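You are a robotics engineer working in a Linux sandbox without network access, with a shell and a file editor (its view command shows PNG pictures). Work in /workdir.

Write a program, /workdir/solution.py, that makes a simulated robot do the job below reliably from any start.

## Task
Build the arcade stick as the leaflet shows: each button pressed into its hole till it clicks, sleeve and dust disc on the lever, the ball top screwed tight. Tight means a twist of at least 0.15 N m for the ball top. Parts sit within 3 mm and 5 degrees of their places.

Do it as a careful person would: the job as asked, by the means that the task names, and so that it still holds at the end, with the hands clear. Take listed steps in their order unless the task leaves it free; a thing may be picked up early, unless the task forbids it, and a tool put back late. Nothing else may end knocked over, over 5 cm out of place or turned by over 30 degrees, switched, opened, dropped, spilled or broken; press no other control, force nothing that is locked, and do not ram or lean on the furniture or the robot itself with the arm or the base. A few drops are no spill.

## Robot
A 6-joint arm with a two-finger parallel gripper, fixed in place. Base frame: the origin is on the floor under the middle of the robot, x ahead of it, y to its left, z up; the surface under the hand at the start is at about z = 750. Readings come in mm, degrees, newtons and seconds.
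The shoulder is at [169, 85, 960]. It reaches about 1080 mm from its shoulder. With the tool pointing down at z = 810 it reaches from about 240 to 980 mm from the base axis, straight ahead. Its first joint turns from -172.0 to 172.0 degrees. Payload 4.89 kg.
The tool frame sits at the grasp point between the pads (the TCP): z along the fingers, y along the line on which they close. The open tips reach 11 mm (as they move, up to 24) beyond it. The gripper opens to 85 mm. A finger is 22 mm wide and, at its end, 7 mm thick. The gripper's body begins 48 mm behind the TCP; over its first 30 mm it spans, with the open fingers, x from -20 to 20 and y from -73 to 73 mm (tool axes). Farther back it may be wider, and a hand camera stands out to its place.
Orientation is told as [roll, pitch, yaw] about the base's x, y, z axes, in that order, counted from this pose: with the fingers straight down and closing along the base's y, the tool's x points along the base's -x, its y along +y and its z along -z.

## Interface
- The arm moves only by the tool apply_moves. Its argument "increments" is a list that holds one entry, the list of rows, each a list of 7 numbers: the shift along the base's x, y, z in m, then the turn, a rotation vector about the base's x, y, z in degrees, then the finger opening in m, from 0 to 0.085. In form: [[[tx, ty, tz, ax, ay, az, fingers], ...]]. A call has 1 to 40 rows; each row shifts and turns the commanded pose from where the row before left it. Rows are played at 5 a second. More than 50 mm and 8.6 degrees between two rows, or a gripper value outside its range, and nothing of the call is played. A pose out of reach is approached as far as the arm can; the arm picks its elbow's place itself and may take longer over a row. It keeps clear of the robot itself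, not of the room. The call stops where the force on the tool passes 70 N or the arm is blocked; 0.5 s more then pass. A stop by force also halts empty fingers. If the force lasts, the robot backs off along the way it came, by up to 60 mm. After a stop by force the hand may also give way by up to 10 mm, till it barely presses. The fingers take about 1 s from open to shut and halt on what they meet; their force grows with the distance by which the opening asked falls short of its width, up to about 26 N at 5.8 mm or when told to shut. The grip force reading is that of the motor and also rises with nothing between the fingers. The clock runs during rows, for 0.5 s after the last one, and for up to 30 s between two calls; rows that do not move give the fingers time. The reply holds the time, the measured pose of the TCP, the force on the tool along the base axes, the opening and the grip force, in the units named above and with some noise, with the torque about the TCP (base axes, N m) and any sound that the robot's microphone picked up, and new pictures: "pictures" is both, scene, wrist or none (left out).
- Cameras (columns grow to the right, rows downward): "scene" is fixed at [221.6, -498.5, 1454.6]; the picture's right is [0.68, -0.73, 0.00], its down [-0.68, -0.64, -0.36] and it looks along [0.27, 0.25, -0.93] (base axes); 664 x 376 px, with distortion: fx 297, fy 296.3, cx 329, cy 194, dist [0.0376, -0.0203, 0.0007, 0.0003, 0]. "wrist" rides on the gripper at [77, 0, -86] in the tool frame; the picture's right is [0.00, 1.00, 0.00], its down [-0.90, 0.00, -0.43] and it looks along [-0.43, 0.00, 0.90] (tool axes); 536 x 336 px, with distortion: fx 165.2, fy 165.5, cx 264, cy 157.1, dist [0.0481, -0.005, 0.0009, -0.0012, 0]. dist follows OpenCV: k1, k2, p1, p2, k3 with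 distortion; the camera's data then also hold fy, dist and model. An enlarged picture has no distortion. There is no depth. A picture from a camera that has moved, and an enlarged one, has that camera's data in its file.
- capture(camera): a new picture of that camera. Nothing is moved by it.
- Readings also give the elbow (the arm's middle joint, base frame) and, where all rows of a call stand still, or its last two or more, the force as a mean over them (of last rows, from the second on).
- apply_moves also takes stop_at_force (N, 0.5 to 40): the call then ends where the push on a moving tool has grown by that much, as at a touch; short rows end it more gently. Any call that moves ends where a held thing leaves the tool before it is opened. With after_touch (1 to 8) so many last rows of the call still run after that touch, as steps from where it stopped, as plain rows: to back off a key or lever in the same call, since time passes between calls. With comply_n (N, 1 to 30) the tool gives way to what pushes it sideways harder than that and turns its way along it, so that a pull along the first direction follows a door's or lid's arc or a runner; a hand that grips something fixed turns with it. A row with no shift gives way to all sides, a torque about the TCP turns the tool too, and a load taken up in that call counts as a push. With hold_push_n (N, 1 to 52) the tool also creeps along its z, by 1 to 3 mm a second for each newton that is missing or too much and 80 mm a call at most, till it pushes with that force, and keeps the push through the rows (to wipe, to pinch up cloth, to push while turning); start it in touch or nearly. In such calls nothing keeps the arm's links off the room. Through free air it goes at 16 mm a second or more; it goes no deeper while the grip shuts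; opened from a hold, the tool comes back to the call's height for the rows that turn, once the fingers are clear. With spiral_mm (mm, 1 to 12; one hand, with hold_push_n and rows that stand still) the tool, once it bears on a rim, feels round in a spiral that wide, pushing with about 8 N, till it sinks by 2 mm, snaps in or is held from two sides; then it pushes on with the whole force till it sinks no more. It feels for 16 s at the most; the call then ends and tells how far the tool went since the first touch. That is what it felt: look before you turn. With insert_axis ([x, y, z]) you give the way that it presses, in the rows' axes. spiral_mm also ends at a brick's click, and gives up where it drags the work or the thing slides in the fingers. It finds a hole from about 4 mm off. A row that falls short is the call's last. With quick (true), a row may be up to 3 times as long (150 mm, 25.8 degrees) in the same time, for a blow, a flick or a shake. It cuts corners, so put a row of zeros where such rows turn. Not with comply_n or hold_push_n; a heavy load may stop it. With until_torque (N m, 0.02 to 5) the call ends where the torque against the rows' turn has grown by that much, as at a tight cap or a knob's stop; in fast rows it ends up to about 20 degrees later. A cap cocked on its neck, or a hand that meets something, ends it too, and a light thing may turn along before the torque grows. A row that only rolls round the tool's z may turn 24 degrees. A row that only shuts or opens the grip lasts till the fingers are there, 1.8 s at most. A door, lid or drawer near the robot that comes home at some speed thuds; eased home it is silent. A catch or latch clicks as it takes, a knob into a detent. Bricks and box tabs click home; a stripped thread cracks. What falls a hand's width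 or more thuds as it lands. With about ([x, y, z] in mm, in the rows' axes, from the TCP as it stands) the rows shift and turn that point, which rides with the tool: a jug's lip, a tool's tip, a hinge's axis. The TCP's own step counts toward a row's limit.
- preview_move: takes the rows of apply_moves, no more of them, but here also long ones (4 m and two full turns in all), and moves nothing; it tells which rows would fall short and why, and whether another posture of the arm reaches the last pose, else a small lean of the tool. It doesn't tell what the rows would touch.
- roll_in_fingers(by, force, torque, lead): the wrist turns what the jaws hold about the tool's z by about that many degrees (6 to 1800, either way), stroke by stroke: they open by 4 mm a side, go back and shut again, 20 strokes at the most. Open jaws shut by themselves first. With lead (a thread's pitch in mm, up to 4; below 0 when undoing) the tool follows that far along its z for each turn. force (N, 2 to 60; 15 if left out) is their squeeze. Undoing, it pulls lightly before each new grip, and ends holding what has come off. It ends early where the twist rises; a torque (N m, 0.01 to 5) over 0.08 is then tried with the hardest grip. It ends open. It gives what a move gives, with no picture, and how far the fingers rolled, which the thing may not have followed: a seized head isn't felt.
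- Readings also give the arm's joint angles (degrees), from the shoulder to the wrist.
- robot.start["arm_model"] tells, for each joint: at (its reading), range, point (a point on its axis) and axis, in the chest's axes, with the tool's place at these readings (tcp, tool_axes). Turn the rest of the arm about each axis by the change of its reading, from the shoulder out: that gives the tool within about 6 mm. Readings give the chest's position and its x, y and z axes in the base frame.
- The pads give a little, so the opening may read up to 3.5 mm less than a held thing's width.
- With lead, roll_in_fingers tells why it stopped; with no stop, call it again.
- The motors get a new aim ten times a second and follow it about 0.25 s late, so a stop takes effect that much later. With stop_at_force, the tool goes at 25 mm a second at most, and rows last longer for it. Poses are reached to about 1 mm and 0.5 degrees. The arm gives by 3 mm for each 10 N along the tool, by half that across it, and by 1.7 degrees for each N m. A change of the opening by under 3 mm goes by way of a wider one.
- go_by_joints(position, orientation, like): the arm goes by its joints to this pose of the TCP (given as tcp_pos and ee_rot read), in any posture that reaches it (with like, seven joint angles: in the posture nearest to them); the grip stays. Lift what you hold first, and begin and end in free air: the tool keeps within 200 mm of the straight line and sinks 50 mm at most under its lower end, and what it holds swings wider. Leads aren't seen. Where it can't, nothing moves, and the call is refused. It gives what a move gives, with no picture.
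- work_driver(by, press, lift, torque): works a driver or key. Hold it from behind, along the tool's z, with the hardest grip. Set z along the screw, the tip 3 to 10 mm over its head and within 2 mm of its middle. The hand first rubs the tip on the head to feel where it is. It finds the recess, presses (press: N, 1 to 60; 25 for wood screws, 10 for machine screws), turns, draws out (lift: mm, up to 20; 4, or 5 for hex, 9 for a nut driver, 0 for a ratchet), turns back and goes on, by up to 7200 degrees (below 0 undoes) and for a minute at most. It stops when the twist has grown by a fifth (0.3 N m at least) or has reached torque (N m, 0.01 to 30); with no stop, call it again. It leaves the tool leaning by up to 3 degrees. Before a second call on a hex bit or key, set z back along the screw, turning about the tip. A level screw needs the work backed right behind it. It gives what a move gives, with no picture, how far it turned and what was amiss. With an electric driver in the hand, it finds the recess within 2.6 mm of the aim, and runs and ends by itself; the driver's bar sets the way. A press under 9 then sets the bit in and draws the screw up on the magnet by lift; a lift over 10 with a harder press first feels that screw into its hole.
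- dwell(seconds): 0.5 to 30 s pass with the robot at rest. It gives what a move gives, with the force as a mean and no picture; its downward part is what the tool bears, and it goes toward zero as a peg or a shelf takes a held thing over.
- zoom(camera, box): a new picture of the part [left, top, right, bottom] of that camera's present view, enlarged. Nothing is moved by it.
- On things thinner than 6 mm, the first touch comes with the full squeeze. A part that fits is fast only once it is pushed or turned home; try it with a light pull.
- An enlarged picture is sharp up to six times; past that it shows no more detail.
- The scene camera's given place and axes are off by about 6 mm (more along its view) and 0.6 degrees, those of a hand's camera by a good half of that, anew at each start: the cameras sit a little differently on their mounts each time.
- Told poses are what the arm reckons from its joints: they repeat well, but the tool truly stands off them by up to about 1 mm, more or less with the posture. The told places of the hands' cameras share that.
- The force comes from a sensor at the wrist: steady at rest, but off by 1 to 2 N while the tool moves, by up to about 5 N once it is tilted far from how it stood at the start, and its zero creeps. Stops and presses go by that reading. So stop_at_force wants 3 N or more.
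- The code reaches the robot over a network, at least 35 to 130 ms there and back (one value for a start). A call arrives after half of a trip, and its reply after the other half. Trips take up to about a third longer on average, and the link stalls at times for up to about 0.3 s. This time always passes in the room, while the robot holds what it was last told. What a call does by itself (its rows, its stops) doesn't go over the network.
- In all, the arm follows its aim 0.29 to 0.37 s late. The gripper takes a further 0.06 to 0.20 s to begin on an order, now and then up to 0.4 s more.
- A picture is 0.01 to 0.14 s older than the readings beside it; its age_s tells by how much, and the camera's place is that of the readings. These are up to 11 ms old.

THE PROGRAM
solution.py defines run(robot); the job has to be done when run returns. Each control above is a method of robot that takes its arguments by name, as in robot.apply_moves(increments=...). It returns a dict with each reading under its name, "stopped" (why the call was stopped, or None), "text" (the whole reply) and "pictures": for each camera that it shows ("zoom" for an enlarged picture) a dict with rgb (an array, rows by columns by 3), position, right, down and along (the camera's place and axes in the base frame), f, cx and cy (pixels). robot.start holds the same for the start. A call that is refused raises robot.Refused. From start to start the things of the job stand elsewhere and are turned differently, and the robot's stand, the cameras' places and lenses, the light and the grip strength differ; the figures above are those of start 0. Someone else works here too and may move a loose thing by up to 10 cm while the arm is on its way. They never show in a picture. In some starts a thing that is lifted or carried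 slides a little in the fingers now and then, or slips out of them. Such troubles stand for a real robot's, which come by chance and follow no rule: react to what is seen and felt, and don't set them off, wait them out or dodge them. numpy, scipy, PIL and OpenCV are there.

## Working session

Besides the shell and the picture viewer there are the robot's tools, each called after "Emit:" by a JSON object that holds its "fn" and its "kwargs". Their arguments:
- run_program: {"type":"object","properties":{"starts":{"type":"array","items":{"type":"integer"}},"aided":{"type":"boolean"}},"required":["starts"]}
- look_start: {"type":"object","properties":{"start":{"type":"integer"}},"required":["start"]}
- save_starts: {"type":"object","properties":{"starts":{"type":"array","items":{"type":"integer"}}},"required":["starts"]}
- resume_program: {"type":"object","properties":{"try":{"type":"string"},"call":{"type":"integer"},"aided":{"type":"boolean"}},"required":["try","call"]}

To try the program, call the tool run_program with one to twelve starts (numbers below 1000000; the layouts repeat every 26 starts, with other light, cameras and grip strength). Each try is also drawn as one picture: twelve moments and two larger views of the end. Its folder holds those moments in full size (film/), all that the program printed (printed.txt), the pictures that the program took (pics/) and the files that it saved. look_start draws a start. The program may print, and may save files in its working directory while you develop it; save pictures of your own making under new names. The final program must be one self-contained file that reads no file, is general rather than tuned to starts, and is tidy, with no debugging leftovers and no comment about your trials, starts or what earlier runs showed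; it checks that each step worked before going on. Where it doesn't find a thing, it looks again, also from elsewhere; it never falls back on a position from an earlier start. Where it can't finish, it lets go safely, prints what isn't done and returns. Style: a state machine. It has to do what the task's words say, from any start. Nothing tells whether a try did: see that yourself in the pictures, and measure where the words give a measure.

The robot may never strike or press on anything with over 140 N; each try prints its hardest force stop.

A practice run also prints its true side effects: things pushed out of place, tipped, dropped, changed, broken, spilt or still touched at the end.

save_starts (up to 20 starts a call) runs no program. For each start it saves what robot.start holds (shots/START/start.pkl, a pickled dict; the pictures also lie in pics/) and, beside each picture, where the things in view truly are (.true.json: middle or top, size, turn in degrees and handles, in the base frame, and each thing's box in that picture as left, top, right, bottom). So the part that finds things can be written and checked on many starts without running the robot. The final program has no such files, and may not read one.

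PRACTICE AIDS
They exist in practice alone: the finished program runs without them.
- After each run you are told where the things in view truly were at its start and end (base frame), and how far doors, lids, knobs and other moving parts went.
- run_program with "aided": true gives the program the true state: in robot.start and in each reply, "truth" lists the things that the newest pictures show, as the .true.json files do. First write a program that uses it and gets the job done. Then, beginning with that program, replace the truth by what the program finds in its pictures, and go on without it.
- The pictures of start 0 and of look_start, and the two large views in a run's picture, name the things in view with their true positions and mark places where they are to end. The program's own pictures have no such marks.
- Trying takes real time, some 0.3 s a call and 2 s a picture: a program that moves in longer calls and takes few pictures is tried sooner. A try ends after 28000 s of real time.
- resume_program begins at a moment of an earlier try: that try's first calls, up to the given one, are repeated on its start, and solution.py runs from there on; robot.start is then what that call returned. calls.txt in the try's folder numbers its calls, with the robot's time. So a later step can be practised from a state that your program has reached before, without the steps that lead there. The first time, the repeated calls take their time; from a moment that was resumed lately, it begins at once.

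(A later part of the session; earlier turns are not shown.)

```bash
cd /workdir && cat src/a_head.py src/b_arm.py src/c_view.py
```

```text
"""Builds the arcade stick: buttons, lever sleeve, dust disc and ball top, in the leaflet's order.

Lengths are in mm, angles in degrees, forces in N; places are in the robot's base frame.
"""
import colorsys
from collections import Counter
from dataclasses import dataclass, replace
from enum import Enum, auto
from functools import cached_property

import cv2
import numpy as np
from scipy.ndimage import gaussian_filter1d, maximum_filter
from scipy.optimize import least_squares
from scipy.spatial import ConvexHull, KDTree
from scipy.spatial.transform import Rotation

UP = np.array([0.0, 0.0, 1.0])
TABLE_Z = 750.0

# The case, in its own frame: x along it away from the lever, y towards the white buttons.
CASE_HALF = np.array([120.0, 80.0])
CASE_HEIGHT = 50.0
LEVER = np.array([-76.0, -4.0])
SHAFT_HEIGHT = 25.0
LEVER_HEIGHT = 34.0
LEVER_RING = 27.0
STRIPE_Y = -58.0
SEAT = 1.7
BUTTON_TOP = 7.5
BALL_SEAT = 41.2
UPRIGHT = 12.0
GAP = 12.0
HOVER = 45.0
TIGHT = 0.25
THREAD_PITCH = 1.0

# The leaflet's steps: which part goes where.
STEPS = [
    ("white", (20, 60)), ("white", (56, 60)),
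    ("green", (92, 15)), ("yellow", (56, 22)), ("red", (20, 22)), ("blue", (-16, 10)),
    ("blue", (92, -23)), ("green", (56, -16)), ("yellow", (20, -16)), ("red", (-16, -28)),
    ("sleeve", LEVER), ("disc", LEVER), ("ball", LEVER),
]
HOLES = np.array([place for _, place in STEPS[:10]], float)
HOLE_RADII = np.array([12.0] * 2 + [15.0] * 8)


# ---------------------------------------------------------------- geometry

def unit(v):
    return v / np.maximum(np.linalg.norm(v, axis=-1, keepdims=True), 1e-9)


def turn(vector):
    """The rotation matrix of a rotation vector in degrees."""
    return Rotation.from_rotvec(vector, degrees=True).as_matrix()


def heading(angle):
    a = np.radians(angle)
    return np.stack([np.cos(a), np.sin(a), np.zeros_like(a)], -1)


def bearing(v):
    return np.degrees(np.arctan2(v[..., 1], v[..., 0]))


def wrap(angle):
    return (angle + 180.0) % 360.0 - 180.0


def angle_between(a, b):
    return np.degrees(np.arccos(np.clip(np.sum(unit(a) * unit(b), -1), -1, 1)))


def swing(a, b):
    """The shortest rotation vector that takes direction a to direction b."""
    return unit(np.cross(a, b)) * angle_between(a, b)


def at_height(point, z):
    return np.array([point[0], point[1], z], float)


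def box_points(xs, ys, zs):
    return np.stack(np.meshgrid(xs, ys, zs), -1).reshape(-1, 3)


FINGERS_DOWN = np.diag([-1.0, 1.0, -1.0])


def attitude(yaw, lean=0.0):
    """Tool axes at a yaw, the fingers leaning towards that yaw about their closing line."""
    return turn(UP * yaw) @ turn([0.0, -lean, 0.0]) @ FINGERS_DOWN


def attitudes(yaws, leans):
    return np.array([attitude(yaw, lean) for lean in leans for yaw in yaws])


def tilt_and_yaw(axes):
    tilt = swing(-UP, axes[:, 2])
    return tilt, bearing(-(turn(-tilt) @ axes)[:, 0])


# ---------------------------------------------------------------- the arm

def tip_length(opening):
    """How far the finger tips reach beyond the TCP."""
    return float(np.interp(opening, [0, 14, 33, 48, 60, 72, 85], [23.8, 24.2, 23, 21.1, 18.7, 15.4, 10.8]))


class Interrupted(Exception):
    """A move through free air ended early, or what the fingers held has shifted or gone."""


class Arm:
    """Moves the tool along straight lines and keeps the latest readings."""

    STRETCH = 0.978
    ROLL_LIMIT = 170.0

    def __init__(self, robot):
        self.robot = robot
        self.note(robot.start)
        self.opening = min(self.width, 85.0)
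        self.clamped = 0.0
        model = robot.start["arm_model"]
        point = np.array(model["point"]) + robot.start["chest position"]
        side = np.array(model["axis"][1])
        flat = point - np.outer((point - point[0]) @ side, side)
        self.shoulder = point[0]
        self.offset = (point[5] - point[0]) @ side
        self.span = np.linalg.norm(flat[3] - flat[1]) + np.linalg.norm(flat[4] - flat[3])
        self.wrist_link = np.linalg.norm(point[6, :2] - point[5, :2])
        self.hand_length = point[5, 2] - self.position[2]

    def note(self, reply):
        self.reply = reply
        self.position = np.array(reply["tcp_pos"], float)
        self.axes = Rotation.from_euler("xyz", reply["ee_rot"], degrees=True).as_matrix() @ FINGERS_DOWN
        self.width = reply["grip_width"]
        self.stopped = reply["stopped"]
        self.short = "out of reach" in reply["text"]
        return reply

    def heard(self, *sounds):
        lines = [line for line in self.reply["text"].splitlines() if line.startswith("heard")]
        return any(sound in line for sound in sounds for line in lines)

    def posture(self, position, axes):
        """For tool poses: the share of its length that the arm is stretched to, and the last joint's angle."""
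        x, z = axes[..., 0], axes[..., 2]
        wrist = position - self.hand_length * z - self.shoulder
        distance = np.maximum(np.linalg.norm(wrist[..., :2], axis=-1), self.offset + 1)
        swivel = bearing(wrist) - np.degrees(np.arcsin(self.offset / distance))
        link = unit(np.cross(z, heading(swivel + 90)))
        forearm_end = wrist - self.wrist_link * link
        stretch = np.hypot(np.sum(forearm_end * heading(swivel), -1), forearm_end[..., 2]) / self.span
        roll = np.degrees(np.arctan2(np.sum(np.cross(x, link) * z, -1), -np.sum(link * x, -1)))
        return stretch, roll

    def reaches(self, position, axes):
        stretch, roll = self.posture(position, axes)
        return (stretch < self.STRETCH) & (stretch > 0.25) & (np.abs(roll) < self.ROLL_LIMIT)

    def outward(self, point):
        """The yaw at which the last joint stands in the middle of its range."""
        wrist = np.asarray(point)[:2] - self.shoulder[:2]
        return bearing(wrist) - np.degrees(np.arcsin(self.offset / max(np.linalg.norm(wrist), 200.0)))

    def _path(self, position, axes, step):
        (tilt0, yaw0), (tilt1, yaw1) = tilt_and_yaw(self.axes), tilt_and_yaw(axes)
        rolled = self.posture(position, axes)[1] - self.posture(self.position, self.axes)[1]
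        expected = wrap(self.outward(position) - self.outward(self.position)) - rolled
        yawed = expected + wrap(yaw1 - yaw0 - expected)
        angle = np.hypot(yawed, np.linalg.norm(tilt1 - tilt0))
        count = int(np.ceil(max(np.linalg.norm(position - self.position) / step, angle / 7.0, 1)))
        paces = np.ones(count) if count < 4 else np.r_[0.35, 0.7, np.ones(count - 2), 0.7, 0.35]
        shares = np.r_[0, np.cumsum(paces)] / paces.sum()
        return [(self.position + s * (position - self.position),
                 turn(tilt0 + s * (tilt1 - tilt0)) @ attitude(yaw0 + s * yawed)) for s in shares]

    def _play(self, rows, **options):
        """Plays rows of a shift and a turn; tells whether nothing stopped them."""
        rows = [np.r_[row[:3] / 1000, row[3:], self.opening / 1000].tolist() for row in np.array(rows, float)]
        for first in range(0, len(rows), 40):
            self.note(self.robot.apply_moves(increments=[rows[first:first + 40]], **options))
            if self.width < self.clamped - 2.5:
                self.clamped = 0.0
                raise Interrupted
            if self.stopped or self.short:
                break
        return not self.stopped

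    def go(self, position=None, axes=None, opening=None, step=30.0, rest=0, **options):
        """Goes straight to a pose; tells whether nothing stopped it."""
        position = self.position if position is None else np.asarray(position, float)
        axes = self.axes if axes is None else axes
        if opening is not None:
            self.opening = float(opening)
        path = self._path(position, axes, step)
        rows = [np.r_[p1 - p0, Rotation.from_matrix(a1 @ a0.T).as_rotvec(degrees=True)]
                for (p0, a0), (p1, a1) in zip(path, path[1:])]
        return self._play(rows + [np.zeros(6)] * rest, **options)

    def swing_towards(self, target):
        """Turns the whole arm a little towards a target; tells whether that was called for and went well."""
        angle = np.clip(wrap(bearing(target - self.shoulder) - bearing(self.position - self.shoulder)), -8, 8)
        position = self.shoulder + turn(UP * angle) @ (self.position - self.shoulder)
        return abs(angle) > 3 and self.go(position, turn(UP * angle) @ self.axes, stop_at_force=8.0) and not self.short

    def place_of(self, point):
        """Where a point that is given in tool axes is."""
        return self.position + self.axes @ point

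    def finger_blocks(self):
        """The fingers as boxes (middle, axes, half sizes); the pads close a little over what they hold."""
        return [(self.place_of([0, side * (self.width / 2 + 4), tip_length(self.width) - 25]), self.axes,
                 np.array([11.0, 5.2, 25.0])) for side in (-1, 1)]

    def centre(self, point, target, tolerance=0.3):
        """Brings a point of the tool right over a target. The hand bobs meanwhile, or its joints would stick."""
        for _ in range(8):
            miss = at_height(target - self.place_of(point), 0)
            if np.linalg.norm(miss) < tolerance:
                break
            self._play([np.r_[miss / 2 + 2 * UP, 0, 0, 0], np.r_[miss / 2 - 2 * UP, 0, 0, 0], np.zeros(6)])

    def feel(self, height, force, step):
        """Goes slowly straight down to a height; tells whether it touched something on the way."""
        return not self.go(at_height(self.position, height), step=step, stop_at_force=force)

    def spiral(self, width, force):
        """Feels round for the way down that a held part has just missed."""
        self._play(np.zeros((3, 6)), hold_push_n=force, spiral_mm=width, insert_axis=[0, 0, -1])

    def clamp(self, opening=0.0):
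        """Closes the fingers on something, and from now on watches that they stay as wide."""
        self.clamped = 0.0
        self.go(opening=opening, rest=2 * bool(opening))
        self.clamped = self.width

    def release(self, opening):
        self.clamped = 0.0
        self.go(opening=opening)

    def roll(self, by, torque):
        """Turns what is between the fingers along its thread."""
        self.note(self.robot.roll_in_fingers(by=by, force=20, torque=torque, lead=np.sign(by) * THREAD_PITCH))
        self.opening, self.clamped = self.width, 0.0


# ---------------------------------------------------------------- cameras

class View:
    """A picture and its camera. The mount error is a shift and a turn in the camera's own axes."""

    def __init__(self, picture, mount_error=np.zeros(6), balance=1.0):
        self.rgb = picture["rgb"].astype(np.float32) * balance
        self.size = np.array(self.rgb.shape[1::-1])
        self.focal = np.array([picture["f"], picture.get("fy", picture["f"])])
        self.middle = np.array([picture["cx"], picture["cy"]])
        self.dist = np.asarray(picture.get("dist", np.zeros(5)), float)
        self.told_place = np.asarray(picture["position"], float)
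        self.told_axes = Rotation.from_matrix([picture["right"], picture["down"], picture["along"]]).as_matrix()
        self.correct(mount_error)
        self.blocks = []       # what is known to be in the way: (middle, axes, half sizes)
        self.blur = 1.0

    def correct(self, mount_error):
        self.place = self.told_place + mount_error[:3] @ self.told_axes
        self.axes = turn(mount_error[3:]) @ self.told_axes

    def project(self, points):
        local = (points - self.place) @ self.axes.T
        flat = local[..., :2] / np.maximum(local[..., 2:], 1e-3)
        if self.dist.any():
            r2 = np.minimum(np.sum(flat ** 2, -1, keepdims=True), 5.0)
            flat = flat * (1 + self.dist[0] * r2 + self.dist[1] * r2 ** 2)
        return flat * self.focal + self.middle

    def rays(self, pixels):
        flat = seen = (pixels - self.middle) / self.focal
        for _ in range(5):
            r2 = np.sum(flat ** 2, -1, keepdims=True)
            flat = seen / (1 + self.dist[0] * r2 + self.dist[1] * r2 ** 2)
        return unit(np.concatenate([flat, np.ones_like(flat[..., :1])], -1) @ self.axes)

    def on_level(self, pixels, z):
        rays = self.rays(pixels)
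        return self.place + rays * (z - self.place[2]) / np.minimum(rays[..., 2:], -0.05)

    def shows(self, pixels, margin=2):
        return np.all((pixels >= margin) & (pixels <= self.size - 1 - margin), -1)

    def pixel_size(self, point):
        return float((point - self.place) @ self.axes[2] / self.focal[0])

    def hides(self, points):
        hidden = np.zeros(len(points), bool)
        for middle, axes, half in self.blocks:
            start, way = (points - middle) @ axes, (self.place - points) @ axes + 1e-9
            ends = (np.array([-half, half])[:, None] - start) / way
            hidden |= np.maximum(ends.min(0).max(1), 0) < ends.max(0).min(1)
        return hidden

    @cached_property
    def edge_field(self):
        """The direction of the edges at each pixel as a complex doubled angle; faint in mere shading or grain."""
        dy, dx = np.gradient(cv2.GaussianBlur(np.log(self.rgb + 12), (0, 0), self.blur), axis=(0, 1))
        power = (dx * dx + dy * dy).sum(2) + 1e-9
        slope = np.sqrt(power)
        shading = cv2.GaussianBlur(slope, (0, 0), 3 * self.blur)
        ridge = np.maximum(slope - 0.8 * shading, 0) ** 2
        return ((dx + 1j * dy) ** 2).sum(2) / power * ridge / (ridge + 2 * np.median(power) + (0.15 * shading) ** 2)


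def sample(image, pixels):
    grid = np.clip(pixels, -1e4, 1e4).astype(np.float32)
    return cv2.remap(image, grid[..., 0], grid[..., 1], cv2.INTER_LINEAR, borderMode=cv2.BORDER_REPLICATE)


class Eye:
    """The hand camera."""

    def __init__(self, robot, arm):
        self.robot, self.arm = robot, arm
        self.picture = robot.start["pictures"]["wrist"]
        view = View(self.picture)
        self.place = (view.place - arm.position) @ arm.axes
        self.axes = view.axes @ arm.axes
        self.mount_error = np.zeros(6)
        colours = view.rgb.reshape(-1, 3) + 1
        grey = np.median(colours[colours.min(1) > 0.6 * colours.max(1)], 0)
        self.balance = grey.mean() / grey

    def stand(self, target, axes, distance, off_axis=8.0):
        """Where the TCP has to be for the camera to see the target from a distance, clear of the fingers."""
        sight = np.array([-np.sin(np.radians(off_axis)), 0.0, np.cos(np.radians(off_axis))])
        return target - axes @ (self.place + distance * sight)

    def whole(self):
        """The camera's whole field as it stands now, with a stale picture."""
        right, down, along = self.axes @ self.arm.axes.T
        picture = dict(self.picture, position=self.arm.place_of(self.place), right=right, down=down, along=along)
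        view = View(picture, self.mount_error)
        view.blocks = self.arm.finger_blocks()
        return view

    def look(self, target, height):
        """An enlarged picture round the target that is at least so many mm high."""
        whole = self.whole()
        half = whole.size / 2 * np.clip(height / whole.pixel_size(target) / whole.size[1], 1 / 6, 1)
        middle = np.clip(whole.project(target), half, whole.size - half)
        reply = self.robot.zoom(camera="wrist", box=np.r_[middle - half, middle + half].tolist())
        view = View(reply["pictures"]["zoom"], self.mount_error, self.balance)
        view.blur = np.clip(0.45 / max(view.pixel_size(target), 0.1), 1.0, 2.0)
        view.blocks = whole.blocks
        return view
```

```bash
cd /workdir && cat src/g_job.py
```

```text
# ---------------------------------------------------------------- the job

class State(Enum):
    FIND_CASE = auto()
    CALIBRATE = auto()
    SURVEY = auto()
    SEARCH = auto()
    APPROACH = auto()
    GRASP = auto()
    SET_DOWN = auto()
    STUDY_BALL = auto()
    ALIGN = auto()
    LOWER = auto()
    PRESS = auto()
    SCREW = auto()
    UNSCREW = auto()
    CHECK = auto()
    RECOVER = auto()
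    INSPECT = auto()
    GIVE_UP = auto()
    END = auto()


# Views of the case for calibration: yaw, direction and size of the tilt, distance, and shift to the side.
CALIBRATION_VIEWS = ((0, 0, 0, 320, 0), (60, 0, 0, 200, 0), (150, 0, 25, 210, 0), (90, 0, 0, 210, 70),
                     (90, 0, 0, 210, -70), (0, 0, 25, 210, 0), (0, 0, 0, 190, 0), (-70, -60, 22, 210, 0),
                     (-150, 0, 0, 190, 0), (-90, 30, 25, 210, 0))
# How often a state may be entered for one step.
PATIENCE = dict.fromkeys(State, 14) | {State.SURVEY: 2, State.APPROACH: 30, State.GIVE_UP: 4}


class Job:
    """The state machine. Each state is the method of its name, which returns the next state."""

    def __init__(self, robot):
        self.robot = robot
        self.arm = Arm(robot)
        self.eye = Eye(robot, self.arm)
        self.bench = Bench(self.arm)
        self.visits = Counter()
        self.calibrated = False
        self.case_fresh = False    # whether the case has just been found anew
        self.plan = None           # how the present step's part is to be taken
        self.hold = None           # how it is held
        self.setting = None        # the tool's axes for fitting it, and how far over its seat it is let go
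        self.left_at = None        # where it was last, while it is neither held nor known to be anywhere
        self.thread_known = False
        self.tight = False

    def run(self):
        state = State.FIND_CASE
        while state is not State.END:
            self.visits[state] += 1
            if self.visits[state] > PATIENCE[state]:
                state = State.END if state is State.GIVE_UP else State.GIVE_UP
                continue
            try:
                following = getattr(self, state.name.lower())()
            except (Interrupted, self.robot.Refused):
                following = state if state is State.GIVE_UP else State.RECOVER
            self.case_fresh, state = state is State.FIND_CASE, following
        for step in range(self.bench.done, len(STEPS)):
            print(f"Not done: {describe(step)}.")

    # ---- helpers

    @property
    def kind(self):
        return STEPS[self.bench.done][0]

    @property
    def shape(self):
        return SHAPES[self.kind]

    @property
    def seat(self):
        return self.bench.seat(self.bench.done)

    @property
    def screwable(self):
        """Whether the held ball's thread is known to point along the fingers."""
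        return self.thread_known and angle_between(self.hold.axis, -UP) < 5

    def resume(self):
        if self.hold:
            return State.ALIGN if self.hold.lean is None else State.SET_DOWN
        if not self.calibrated:
            return State.CALIBRATE
        if not self.bench.area:
            return State.SURVEY
        if self.bench.done == len(STEPS):
            return State.INSPECT
        return State.APPROACH if self.left_at is None else State.CHECK

    def advance(self):
        self.bench.done += 1
        self.bench.bumps, self.bench.tried, self.bench.dismissed, self.left_at = [], [], [], None
        self.visits.clear()
        return self.resume()

    def move(self, position, axes=None, wary=False, step=30.0, **options):
        """Goes to a pose, or as near as the arm gets; round the robot's own body if that is in the way."""
        arm = self.arm
        axes = arm.axes if axes is None else axes
        if self.hold and self.shape in (BALL, SLEEVE):
            step = min(step, 12.0)    # if they slipped out at speed, they would roll far
        for _ in range(4):
            if not arm.go(position, axes, step=step, **options, **({"stop_at_force": 8.0} if wary else {})):
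                raise Interrupted
            if not (arm.short and arm.swing_towards(position)):
                break

    def insist(self, position):
        """Makes sure that the last move got to where it should."""
        if np.linalg.norm(self.arm.position - position) > 4:
            raise Interrupted

    def rise(self, height):
        if self.arm.position[2] < height - 2:
            self.move(at_height(self.arm.position, height), step=15)

    def travel(self, position, axes, opening=None):
        """Goes over everything to a pose. The hand turns only where it has room, and feels its way far out."""
        arm, bench = self.arm, self.bench
        near = np.linalg.norm((position - arm.position)[:2]) < 12
        turning = Rotation.from_matrix(axes @ arm.axes.T).magnitude() > np.radians(10)
        strange = bool(bench.area) and bench.outside(position) > 25
        if turning or not near:
            self.rise(bench.carry_height)
            above = at_height(position, max(position[2], bench.carry_height))
            if turning:
                inside = bench.turning_place(arm.position, arm.axes)
                if np.linalg.norm(inside - arm.position) > 5:
                    self.move(inside, opening=opening)
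                self.move(bench.turning_place(above, axes), axes, opening=opening)
            if above[2] > position[2] + 5:
                self.move(above, axes, strange, opening=opening)
        self.move(position, axes, strange or position[2] < bench.carry_height - 5, opening=opening, step=20, rest=2)

    def look(self, target, height):
        view = self.eye.look(target, height)
        view.blocks.append(case_block(self.bench.case))
        return view

    def look_over_case(self, case, height):
        """A picture of the case from above."""
        axes = attitude(self.arm.outward(case))
        self.rise(case[2] + 90)
        self.move(self.eye.stand(case[:3], axes, 320), axes, rest=2)
        return self.eye.look(case[:3], height)

    def track_case(self, view):
        """Refines the case's pose in a picture; tells whether it is still about where it was."""
        pose, _, share = fit_case(view, self.bench.case, self.bench.filled)
        if share > 0.48:
            self.bench.case = pose
        return share > 0.48 or self.case_fresh

    def case_guesses(self):
        """Where the case may be: where it was, where the fixed camera shows it, and where the hand's camera does."""
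        panel, filled = TABLE_Z + CASE_HEIGHT, self.bench.filled
        if self.bench.case is not None:
            yield 1.0, self.bench.case
        scene = View(self.robot.capture(camera="scene")["pictures"]["scene"])
        yield search_case(scene, panel, (450, 0), (550, 950), filled)
        for angle in (-60, -20, 20, 60):
            place = at_height(self.arm.shoulder + 350 * heading(angle), panel + 230)
            self.rise(panel + 90)
            self.move(place, attitude(angle), rest=2)
            yield search_case(self.eye.look(at_height(place, panel), 900), panel, place, 450, filled)

    # ---- finding things

    def find_case(self):
        bench = self.bench
        for score, guess in self.case_guesses():
            if score < 0.4:
                continue
            score, pose = search_case(self.look_over_case(guess, 380), guess[2], guess, 260, bench.filled)
            if score < 0.4:
                continue
            view = self.look_over_case(pose, 230)
            pose, _, share = fit_case(view, pose, bench.filled, height_play=0.7 if self.calibrated else 6.0)
            if share > 0.4:
                bench.case = pose
                return self.resume()
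        return State.GIVE_UP

    def calibrate(self):
        """Finds how the hand's camera sits on its mount, from views of the case."""
        bench, shots, misfit = self.bench, [], np.inf
        first, outward = bench.case, self.arm.outward(bench.case)
        middle = case_point(bench.case, (20, 5))
        for yaw, direction, tilt, distance, side in CALIBRATION_VIEWS:
            axes = turn(np.cross(-UP, heading(outward + direction)) * tilt) @ attitude(outward + yaw)
            position = self.eye.stand(middle, axes, distance) + side * axes[:, 1]
            if not self.arm.reaches(position, axes):
                continue
            self.move(position, axes, rest=2)
            view = self.eye.look(middle, 190)
            pose, sightings, share = fit_case(view, bench.case, 0, height_play=6.0)
            if share < 0.6:
                pose = search_case(view, bench.panel, middle, 200, 0)[1]
                pose, sightings, share = fit_case(view, pose, 0, height_play=6.0)
            if share < 0.45 or np.linalg.norm(pose[:2] - first[:2]) > 15:
                return State.FIND_CASE
            shots.append((view, sightings))
            self.eye.mount_error, bench.case, misfit = calibrate(shots, bench.case)
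        if misfit > 0.5:
            self.eye.mount_error = np.zeros(6)
            return State.FIND_CASE
        self.calibrated = True
        return self.resume()

    def round_trip(self, shift):
        """Looks in all directions from above the case; yields the pictures taken at each stand."""
        bench = self.bench
        hub = at_height(bench.case, bench.table + 280) + shift
        for yaw in self.arm.outward(bench.case) + np.array([0, -50, 50, 100, -100, -150, 150]):
            for side in (-45, 45):
                self.travel(hub + side * heading(yaw + 90), attitude(yaw, 18), opening=85)
                yield [self.look(at_height(hub + far * heading(yaw), bench.table), 290) for far in (100, 330)]

    def on_table(self, places, doubt):
        return self.bench.beside_case(places, 5 - doubt)

    def on_panel(self, places, doubt):
        return ~self.bench.beside_case(places, 10 + doubt)

    def survey(self):
        """Looks round until all parts that are still needed have been seen from two places."""
        bench, looks, pictures = self.bench, [], []
        needed = Counter(kind for kind, _ in STEPS[bench.done:])
        for views in self.round_trip(-50 * bool(bench.area) * heading(self.arm.outward(bench.case))):
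            looks.append(sift([part for view in views for part in find_standing(view, bench.table, self.on_table)]))
            pictures += views
            bench.parts = seen_twice(looks)
            if not needed - Counter(part.kind for part in bench.parts):
                break
        bench.area += [part.middle for part in bench.parts]
        if not bench.area:
            return State.FIND_CASE
        if bench.holder is None:
            bench.holder = next((part.middle for part in bench.parts if part.kind == "disc"), None)
        bench.note_clutter(pictures)
        return State.APPROACH

    def lookouts(self):
        """Pictures for a search: first of where the part was last, from several sides, then of everything."""
        arm, bench = self.arm, self.bench
        if self.left_at is not None:
            place = at_height(self.left_at, bench.floor(self.left_at))
            for yaw, height in zip(arm.outward(place) + np.array([0, 110, -110]), (230, 330, 330)):
                axes = attitude(yaw)
                stand = bench.turning_place(self.eye.stand(place, axes, 300), axes)
                if arm.reaches(stand, axes):
                    self.travel(stand, axes, opening=85)
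                    yield self.look(place, height)
        for views in self.round_trip(45 * heading(137.0 * self.visits[State.SEARCH])):
            yield from views

    def search(self):
        """Looks for the present step's part, however and wherever it has come to rest."""
        bench = self.bench
        self.thread_known = False
        for view in self.lookouts():
            leads = (find_leads(view, self.kind, bench.table, self.on_table)
                     + find_leads(view, self.kind, bench.panel, self.on_panel, holes=True))
            if self.kind not in BUTTONS and view.shows(view.project(self.seat), 30):
                leads.append(Part(self.kind, self.seat + 10 * UP, UP, 0.5))
            leads = [lead for lead in leads if not bench.accounted_for(lead)
                     and sum(np.linalg.norm(lead.centre - place) < 20 for place in bench.dismissed) < 2]
            for lead in sift(leads)[:3]:
                part = self.study(lead)
                if part:
                    return self.judge(part)
                bench.dismissed.append(lead.centre)
        self.left_at, bench.dismissed = None, []
        return State.SURVEY

    def study(self, lead):
        """Looks closely at a lead from two places; gives the part if it really is one."""
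        arm, bench = self.arm, self.bench
        view = self.look(lead.centre, 100)
        around = lead.centre + 25 * heading(np.arange(0.0, 360.0, 45.0))
        whole = self.eye.whole()

        def drawback(shift):
            unseen = whole.hides(around - shift) | ~whole.shows(whole.project(around - shift))
            parallax = angle_between(view.place - lead.centre, view.place + shift - lead.centre)
            place = arm.position + shift
            return bench.outside(place) / 5 + 100 * unseen.mean() - 3 * parallax + 999 * ~arm.reaches(place, arm.axes)

        self.move(arm.position + min(85 * heading(np.arange(0.0, 360.0, 30.0)), key=drawback), rest=2)
        part = find_pose([view, self.look(lead.centre, 100)], lead, 180, 18)
        if not bench.plausible(part) or bench.accounted_for(part):
            return None
        return bench.settle(view, replace(part, axis=UP) if part.tilt < 6 else part)

    def judge(self, part):
        """Decides what to do with the present step's part, now that it has been seen."""
        off = part.middle - self.seat
        if np.linalg.norm(off[:2]) < 2 and part.tilt < 8:
            seated = abs(off[2]) < 2
            if self.kind in BUTTONS and off[2] < 14:
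                return self.advance() if seated and self.visits[State.PRESS] else State.PRESS
            if seated and (self.shape is not BALL or self.tight):
                return self.advance()
        if part.shape is SLEEVE and part.tilt > 75:
            part = min((part, replace(part, axis=-part.axis)), key=lambda either: self.bench.plan_grasp(either).cost)
        self.bench.parts.append(part)
        self.left_at = None
        return State.APPROACH

    # ---- taking a part

    def approach(self):
        """Brings the hand over the part of the present step and measures where exactly it is."""
        bench = self.bench
        plans = [bench.plan_grasp(part) for part in bench.parts if part.kind == self.kind]
        if not plans:
            return State.SEARCH
        plan = min(plans, key=lambda plan: plan.cost - (bench.floor(plan.part.middle) - bench.table))
        part = None
        if plan.axes is None:
            bench.bumps = []
        else:
            self.travel(plan.position + HOVER * UP, plan.axes, plan.width + GAP)
            part = self.measure(plan.part)
            bench.tried += [plan.axes] * (part is None)
        bench.parts.remove(plan.part)
        if part is None:
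            self.left_at = plan.part.centre
            bench.dismissed.append(self.left_at)
            return State.SEARCH
        bench.parts.append(part)
        leeway = UPRIGHT if part.shape is BALL else 4 + self.visits[State.APPROACH]
        turned = angle_between(part.axis, plan.part.axis) > leeway
        if turned or np.linalg.norm(part.middle - plan.part.middle) > 5:
            return State.APPROACH
        self.plan = replace(plan, part=part)
        return State.GRASP

    def measure(self, earlier):
        """Measures a part from near by, if it is still there: what it rests on, and how it lies."""
        shape, view = earlier.shape, self.look(earlier.centre, 90)
        part = find_pose([view], earlier, 15 * (earlier.tilt > 1), 25)
        if part.share < 0.5:
            return None
        part = fit_outline([view], part, 8 * np.eye(3))
        settled = self.bench.settle(view, part)
        if settled is not part:
            part = fit_outline([view], settled, np.diag([5, 5, 0.3]))
        if shape is BALL:
            axis = find_thread(view, part.middle)
            on_holder = part.middle[2] > self.bench.table + shape.foot + shape.holder / 2
            part.axis = part.axis if axis is None else axis
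            self.thread_known |= axis is not None or (on_holder and not self.visits[State.SEARCH])
        return part

    def grasp(self):
        arm, bench, plan = self.arm, self.bench, self.plan
        part, position = plan.part, plan.position
        self.move(position + 28 * UP, plan.axes, wary=True, step=10, rest=1)
        self.insist(position + 28 * UP)
        arm.centre(plan.point, part.middle, 0.5)
        flat = bench.lies_flat(part)
        if arm.feel(position[2] - 5 * flat, force=4.0, step=2.0 if flat else 4.0) and arm.position[2] > position[2] + 2:
            self.note_bump()
            self.rise(position[2] + HOVER)
            return State.APPROACH
        if flat:
            arm.go(arm.position - 3 * UP)
        point = (part.middle - arm.position) @ arm.axes
        arm.clamp(plan.width - 4 if flat else 0)
        if not (arm.width > 10 if plan.rough else abs(arm.width - plan.width) < 3):
            arm.release(plan.width + GAP)
            self.rise(position[2] + HOVER)
            return State.APPROACH
        bench.parts.remove(part)
        self.hold = Hold(point * [1, plan.rough, 1], part.axis @ arm.axes)
        if plan.rough:
            self.hold.lean = upright_lean(UP @ arm.axes)
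        elif part.tilt > (55 if part.shape is DISC else UPRIGHT) or (part.shape is BALL and not self.screwable):
            self.hold.lean = bench.limited(upright_lean(self.hold.axis))
        if part.shape is BALL and np.linalg.norm(part.middle - self.seat) < 13:
            return State.UNSCREW
        self.rise(bench.carry_height)
        return self.resume()

    def note_bump(self):
        """Remembers that a finger met something unseen on its way down."""
        arm = self.arm
        side = np.sign(np.cross(arm.axes[:, 1], UP) @ arm.reply["wrist_torque"])
        tip = arm.place_of([0, side * (arm.width / 2 + 6), tip_length(arm.width)])
        self.bench.bumps.append((tip, 3.0, tip[2] + 2))
        self.bench.tried.append(arm.axes)

    def set_down(self):
        """Puts the held part on a free place of the table, with the tool at the lean chosen for that."""
        arm, bench, hold, shape = self.arm, self.bench, self.hold, self.shape
        leaning, opening = attitude(tilt_and_yaw(arm.axes)[1], hold.lean or 0.0), arm.width + GAP
        place, axes = bench.plan_parking(self.kind, hold, opening, leaning)
        position = place - axes @ hold.point
        self.travel(at_height(position, bench.carry_height), axes)
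        self.insist(at_height(position, bench.carry_height))
        if not arm.feel(position[2] + 12, force=4.0, step=5.0):
            arm.feel(position[2] - 5, force=3.0, step=1.5)
        if arm.position[2] > position[2] + 6:
            bench.bumps.append((place, 15.0, arm.position[2] - position[2] + bench.table))
        part = Part(self.kind, at_height(arm.place_of(hold.point), place[2]), arm.axes @ hold.axis)
        self.let_go(opening)
        self.rise(arm.position[2] + HOVER)
        if part.tilt > 25 and shape is not BALL:
            return State.SEARCH
        axis = part.axis if shape is BALL and self.thread_known else UP
        bench.parts.append(Part(self.kind, at_height(part.middle, bench.table + shape.foot), axis))
        self.left_at = None
        return State.STUDY_BALL if shape is BALL else State.APPROACH

    def study_ball(self):
        """Looks for the ball's thread from low down on all sides. Where it doesn't show, it points downwards."""
        arm, bench, released = self.arm, self.bench, self.bench.parts[-1]
        bench.parts[-1] = ball = replace(released, axis=UP)
        for yaw in np.arange(-150.0, 151.0, 60.0):
            axes = attitude(arm.outward(ball.middle) + yaw, 25)
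            positions = ball.middle - axes @ [0, 0, 45] + np.arange(0.0, 60.0, 10.0)[:, None] * UP
            costs = bench.strain(positions, np.tile(axes, (len(positions), 1, 1)), 85, ball) + np.arange(len(positions))
            if costs.min() > 20:
                continue
            self.travel(positions[costs.argmin()], axes, opening=85)
            bench.parts[-1] = ball = self.measure(ball) or ball
            if ball.tilt > 1:
                return State.APPROACH
        rolled = turn(np.degrees(np.cross(UP, ball.middle - released.middle) / BALL.radius)) @ released.axis
        if released.tilt > 25 and 25 < angle_between(rolled, UP) < 70:
            ball.axis = rolled
        self.thread_known = True
        return State.APPROACH

    # ---- fitting a part

    def let_go(self, opening):
        self.left_at, self.hold, self.bench.dismissed = self.arm.place_of(self.hold.point), None, []
        self.arm.release(opening)

    def put_aside(self, lean=None):
        """Has the held part set down, to be taken afresh."""
        self.hold.lean = self.bench.limited(upright_lean(self.hold.axis)) if lean is None else lean
        return State.SET_DOWN

    def align(self):
        """Brings the held part over its place and measures both the case and the part."""
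        arm, bench, hold = self.arm, self.bench, self.hold
        upright = turn(swing(arm.axes @ hold.axis, UP)) @ arm.axes
        cost, axes, lift = bench.plan_setting(hold.point, self.seat, arm.width + GAP - 3, upright)
        if np.isinf(cost):
            return self.put_aside()
        planned = self.seat
        self.travel(at_height(planned - axes @ hold.point, bench.carry_height), axes)
        if not self.track_case(self.look(planned + 15 * unit(axes[:, 0] * [1, 1, 0]), 130)):
            return State.FIND_CASE
        expected = Part(self.kind, arm.place_of(hold.point), arm.axes @ hold.axis)
        part = find_held(self.look(expected.middle, 60), expected, arm.axes)
        if part.share < 0.5:
            return self.put_aside()
        hold.point = (part.middle - arm.position) @ arm.axes
        if angle_between(part.axis, expected.axis) > 2.5:
            hold.axis = part.axis @ arm.axes
            return State.ALIGN
        if np.linalg.norm(self.seat - planned) > 10 or np.linalg.norm(part.middle - expected.middle) > 3:
            return State.ALIGN
        self.setting = (axes, lift)
        return State.LOWER

    def lower(self):
        """Lowers the part into its hole or onto the lever, and lets go of it there."""
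        arm, bench, shape = self.arm, self.bench, self.shape
        axes, lift = self.setting
        seated = self.seat - axes @ self.hold.point
        rim = {SLEEVE: SHAFT_HEIGHT, DISC: SHAFT_HEIGHT, BALL: LEVER_HEIGHT}.get(shape, 0)
        mouth = seated[2] + bench.panel + rim + shape.foot - self.seat[2]
        bottom = seated[2] + max(lift, 1.5)
        entered = max(mouth - {BALL: 2.3, DISC: 12.0}.get(shape, 4.0), bottom + 1)
        above = at_height(seated, mouth + (13 if shape.bore else 4))
        self.move(above, axes, wary=True, step=12, rest=1)
        self.insist(above)
        arm.centre(self.hold.point, self.seat)
        arm.feel(bottom, force=9.0, step=2.0)
        if arm.position[2] > entered:
            arm.spiral(3.0, 8.0)
        if arm.position[2] > entered:
            self.rise(bench.carry_height)
            if self.visits[State.LOWER] % 2:
                return State.ALIGN
            self.thread_known = False
            return self.put_aside(min(bench.LEANS) if shape is BALL else None)
        if shape is BALL:
            return State.SCREW
        self.let_go(arm.width + GAP - 3)
        self.rise(mouth + 20)
        return State.PRESS if self.kind in BUTTONS else State.CHECK

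    def press(self):
        """Presses the button home with the shut fingers."""
        arm, bench = self.arm, self.bench
        tip = UP * tip_length(0)
        top = at_height(self.seat, bench.panel + BUTTON_TOP)
        axes = bench.plan_setting(tip, top + 2 * UP, 0, attitude(tilt_and_yaw(arm.axes)[1]))[1]
        self.travel(top + tip + 28 * UP, axes, opening=0)
        self.insist(top + tip + 28 * UP)
        clicked = False
        for force in (5.0, 12.0, 20.0):
            touched = arm.feel(top[2] + tip[2] - 2 - 0.4 * force, force=force, step=2.0)
            clicked = arm.heard("snap", "click")
            if clicked or not touched:
                break
            self.move(arm.position + 5 * UP)
        self.rise(bench.carry_height)
        return self.advance() if clicked else State.CHECK

    def screw(self):
        arm = self.arm
        self.left_at, self.hold = self.seat, None
        for _ in range(6):
            arm.roll(720, TIGHT)
            if arm.stopped:
                break
        self.tight = "torque asked" in (arm.stopped or "")
        arm.release(2 * BALL.radius + GAP)
        self.rise(self.bench.carry_height + 20)
        return State.CHECK

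    def unscrew(self):
        """Takes the ball off the lever, however far it has gone on."""
        arm, self.tight = self.arm, False
        for _ in range(6):
            arm.roll(-720, 2 * TIGHT)
            if abs(arm.width - 2 * BALL.radius) < 3:
                arm.clamp()
                self.move(arm.position + 12 * UP, wary=True, step=2.0)
                self.rise(self.bench.carry_height)
                return self.put_aside(0.0)
        self.let_go(2 * BALL.radius + GAP)
        return State.CHECK

    def check(self):
        """Looks whether the part is in its place."""
        arm, bench = self.arm, self.bench
        axes = attitude(tilt_and_yaw(arm.axes)[1])
        stand = at_height(self.seat, bench.carry_height + 20)
        self.travel(stand, axes if arm.reaches(stand, axes) else attitude(arm.outward(stand)), opening=85)
        if not self.track_case(self.look(self.seat + 15 * arm.axes[:, 0], 150)):
            return State.FIND_CASE
        view = self.look(self.seat, 70)
        part = fit_outline([view], Part(self.kind, self.seat, UP), np.diag([0.7, 0.7, 4.0]), reaches=(3.0, 1.5, 0.7))
        in_place = part.share > 0.55 and np.linalg.norm(part.middle - self.seat) < 2
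        return self.judge(part) if in_place and kind_by_colour(view, part) == self.kind else State.SEARCH

    # ---- ends

    def recover(self):
        """Gets the hand clear after an interruption, and sees whether it still holds its part."""
        arm = self.arm
        slipped = self.hold and not arm.clamped
        if not slipped:
            self.bench.tried.append(arm.axes)
        self.move(arm.position + 20 * UP, step=8, rest=10)
        if not slipped:
            return State.FIND_CASE
        arm.clamp()
        if arm.width > 8:
            return self.put_aside(upright_lean(UP @ arm.axes))
        self.let_go(20)
        return State.CHECK

    def inspect(self):
        """Takes the hand away and looks the finished stick over."""
        view = self.look_over_case(self.bench.case, 230)
        self.track_case(view)
        for step, (kind, _) in enumerate(STEPS):
            if not SHAPES[kind].bore and kind_by_colour(view, Part(kind, self.bench.seat(step), UP)) != kind:
                print(f"Not seen in the last look: {describe(step)}.")
        return State.END

    def give_up(self):
        """Sets down what the hand still holds, and takes the hand away."""
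        if self.hold and self.arm.width > 8:
            self.rise(self.bench.carry_height)
            self.set_down()
        self.rise(TABLE_Z + 200)
        return State.END


def describe(step):
    kind, place = STEPS[step]
    name = dict(sleeve="lever sleeve", disc="dust disc", ball="ball top").get(kind, f"{kind} button")
    return f"step {step + 1}, the {name} at {place[0]:.0f}, {place[1]:.0f} mm on the case"


def run(robot):
    Job(robot).run()
```

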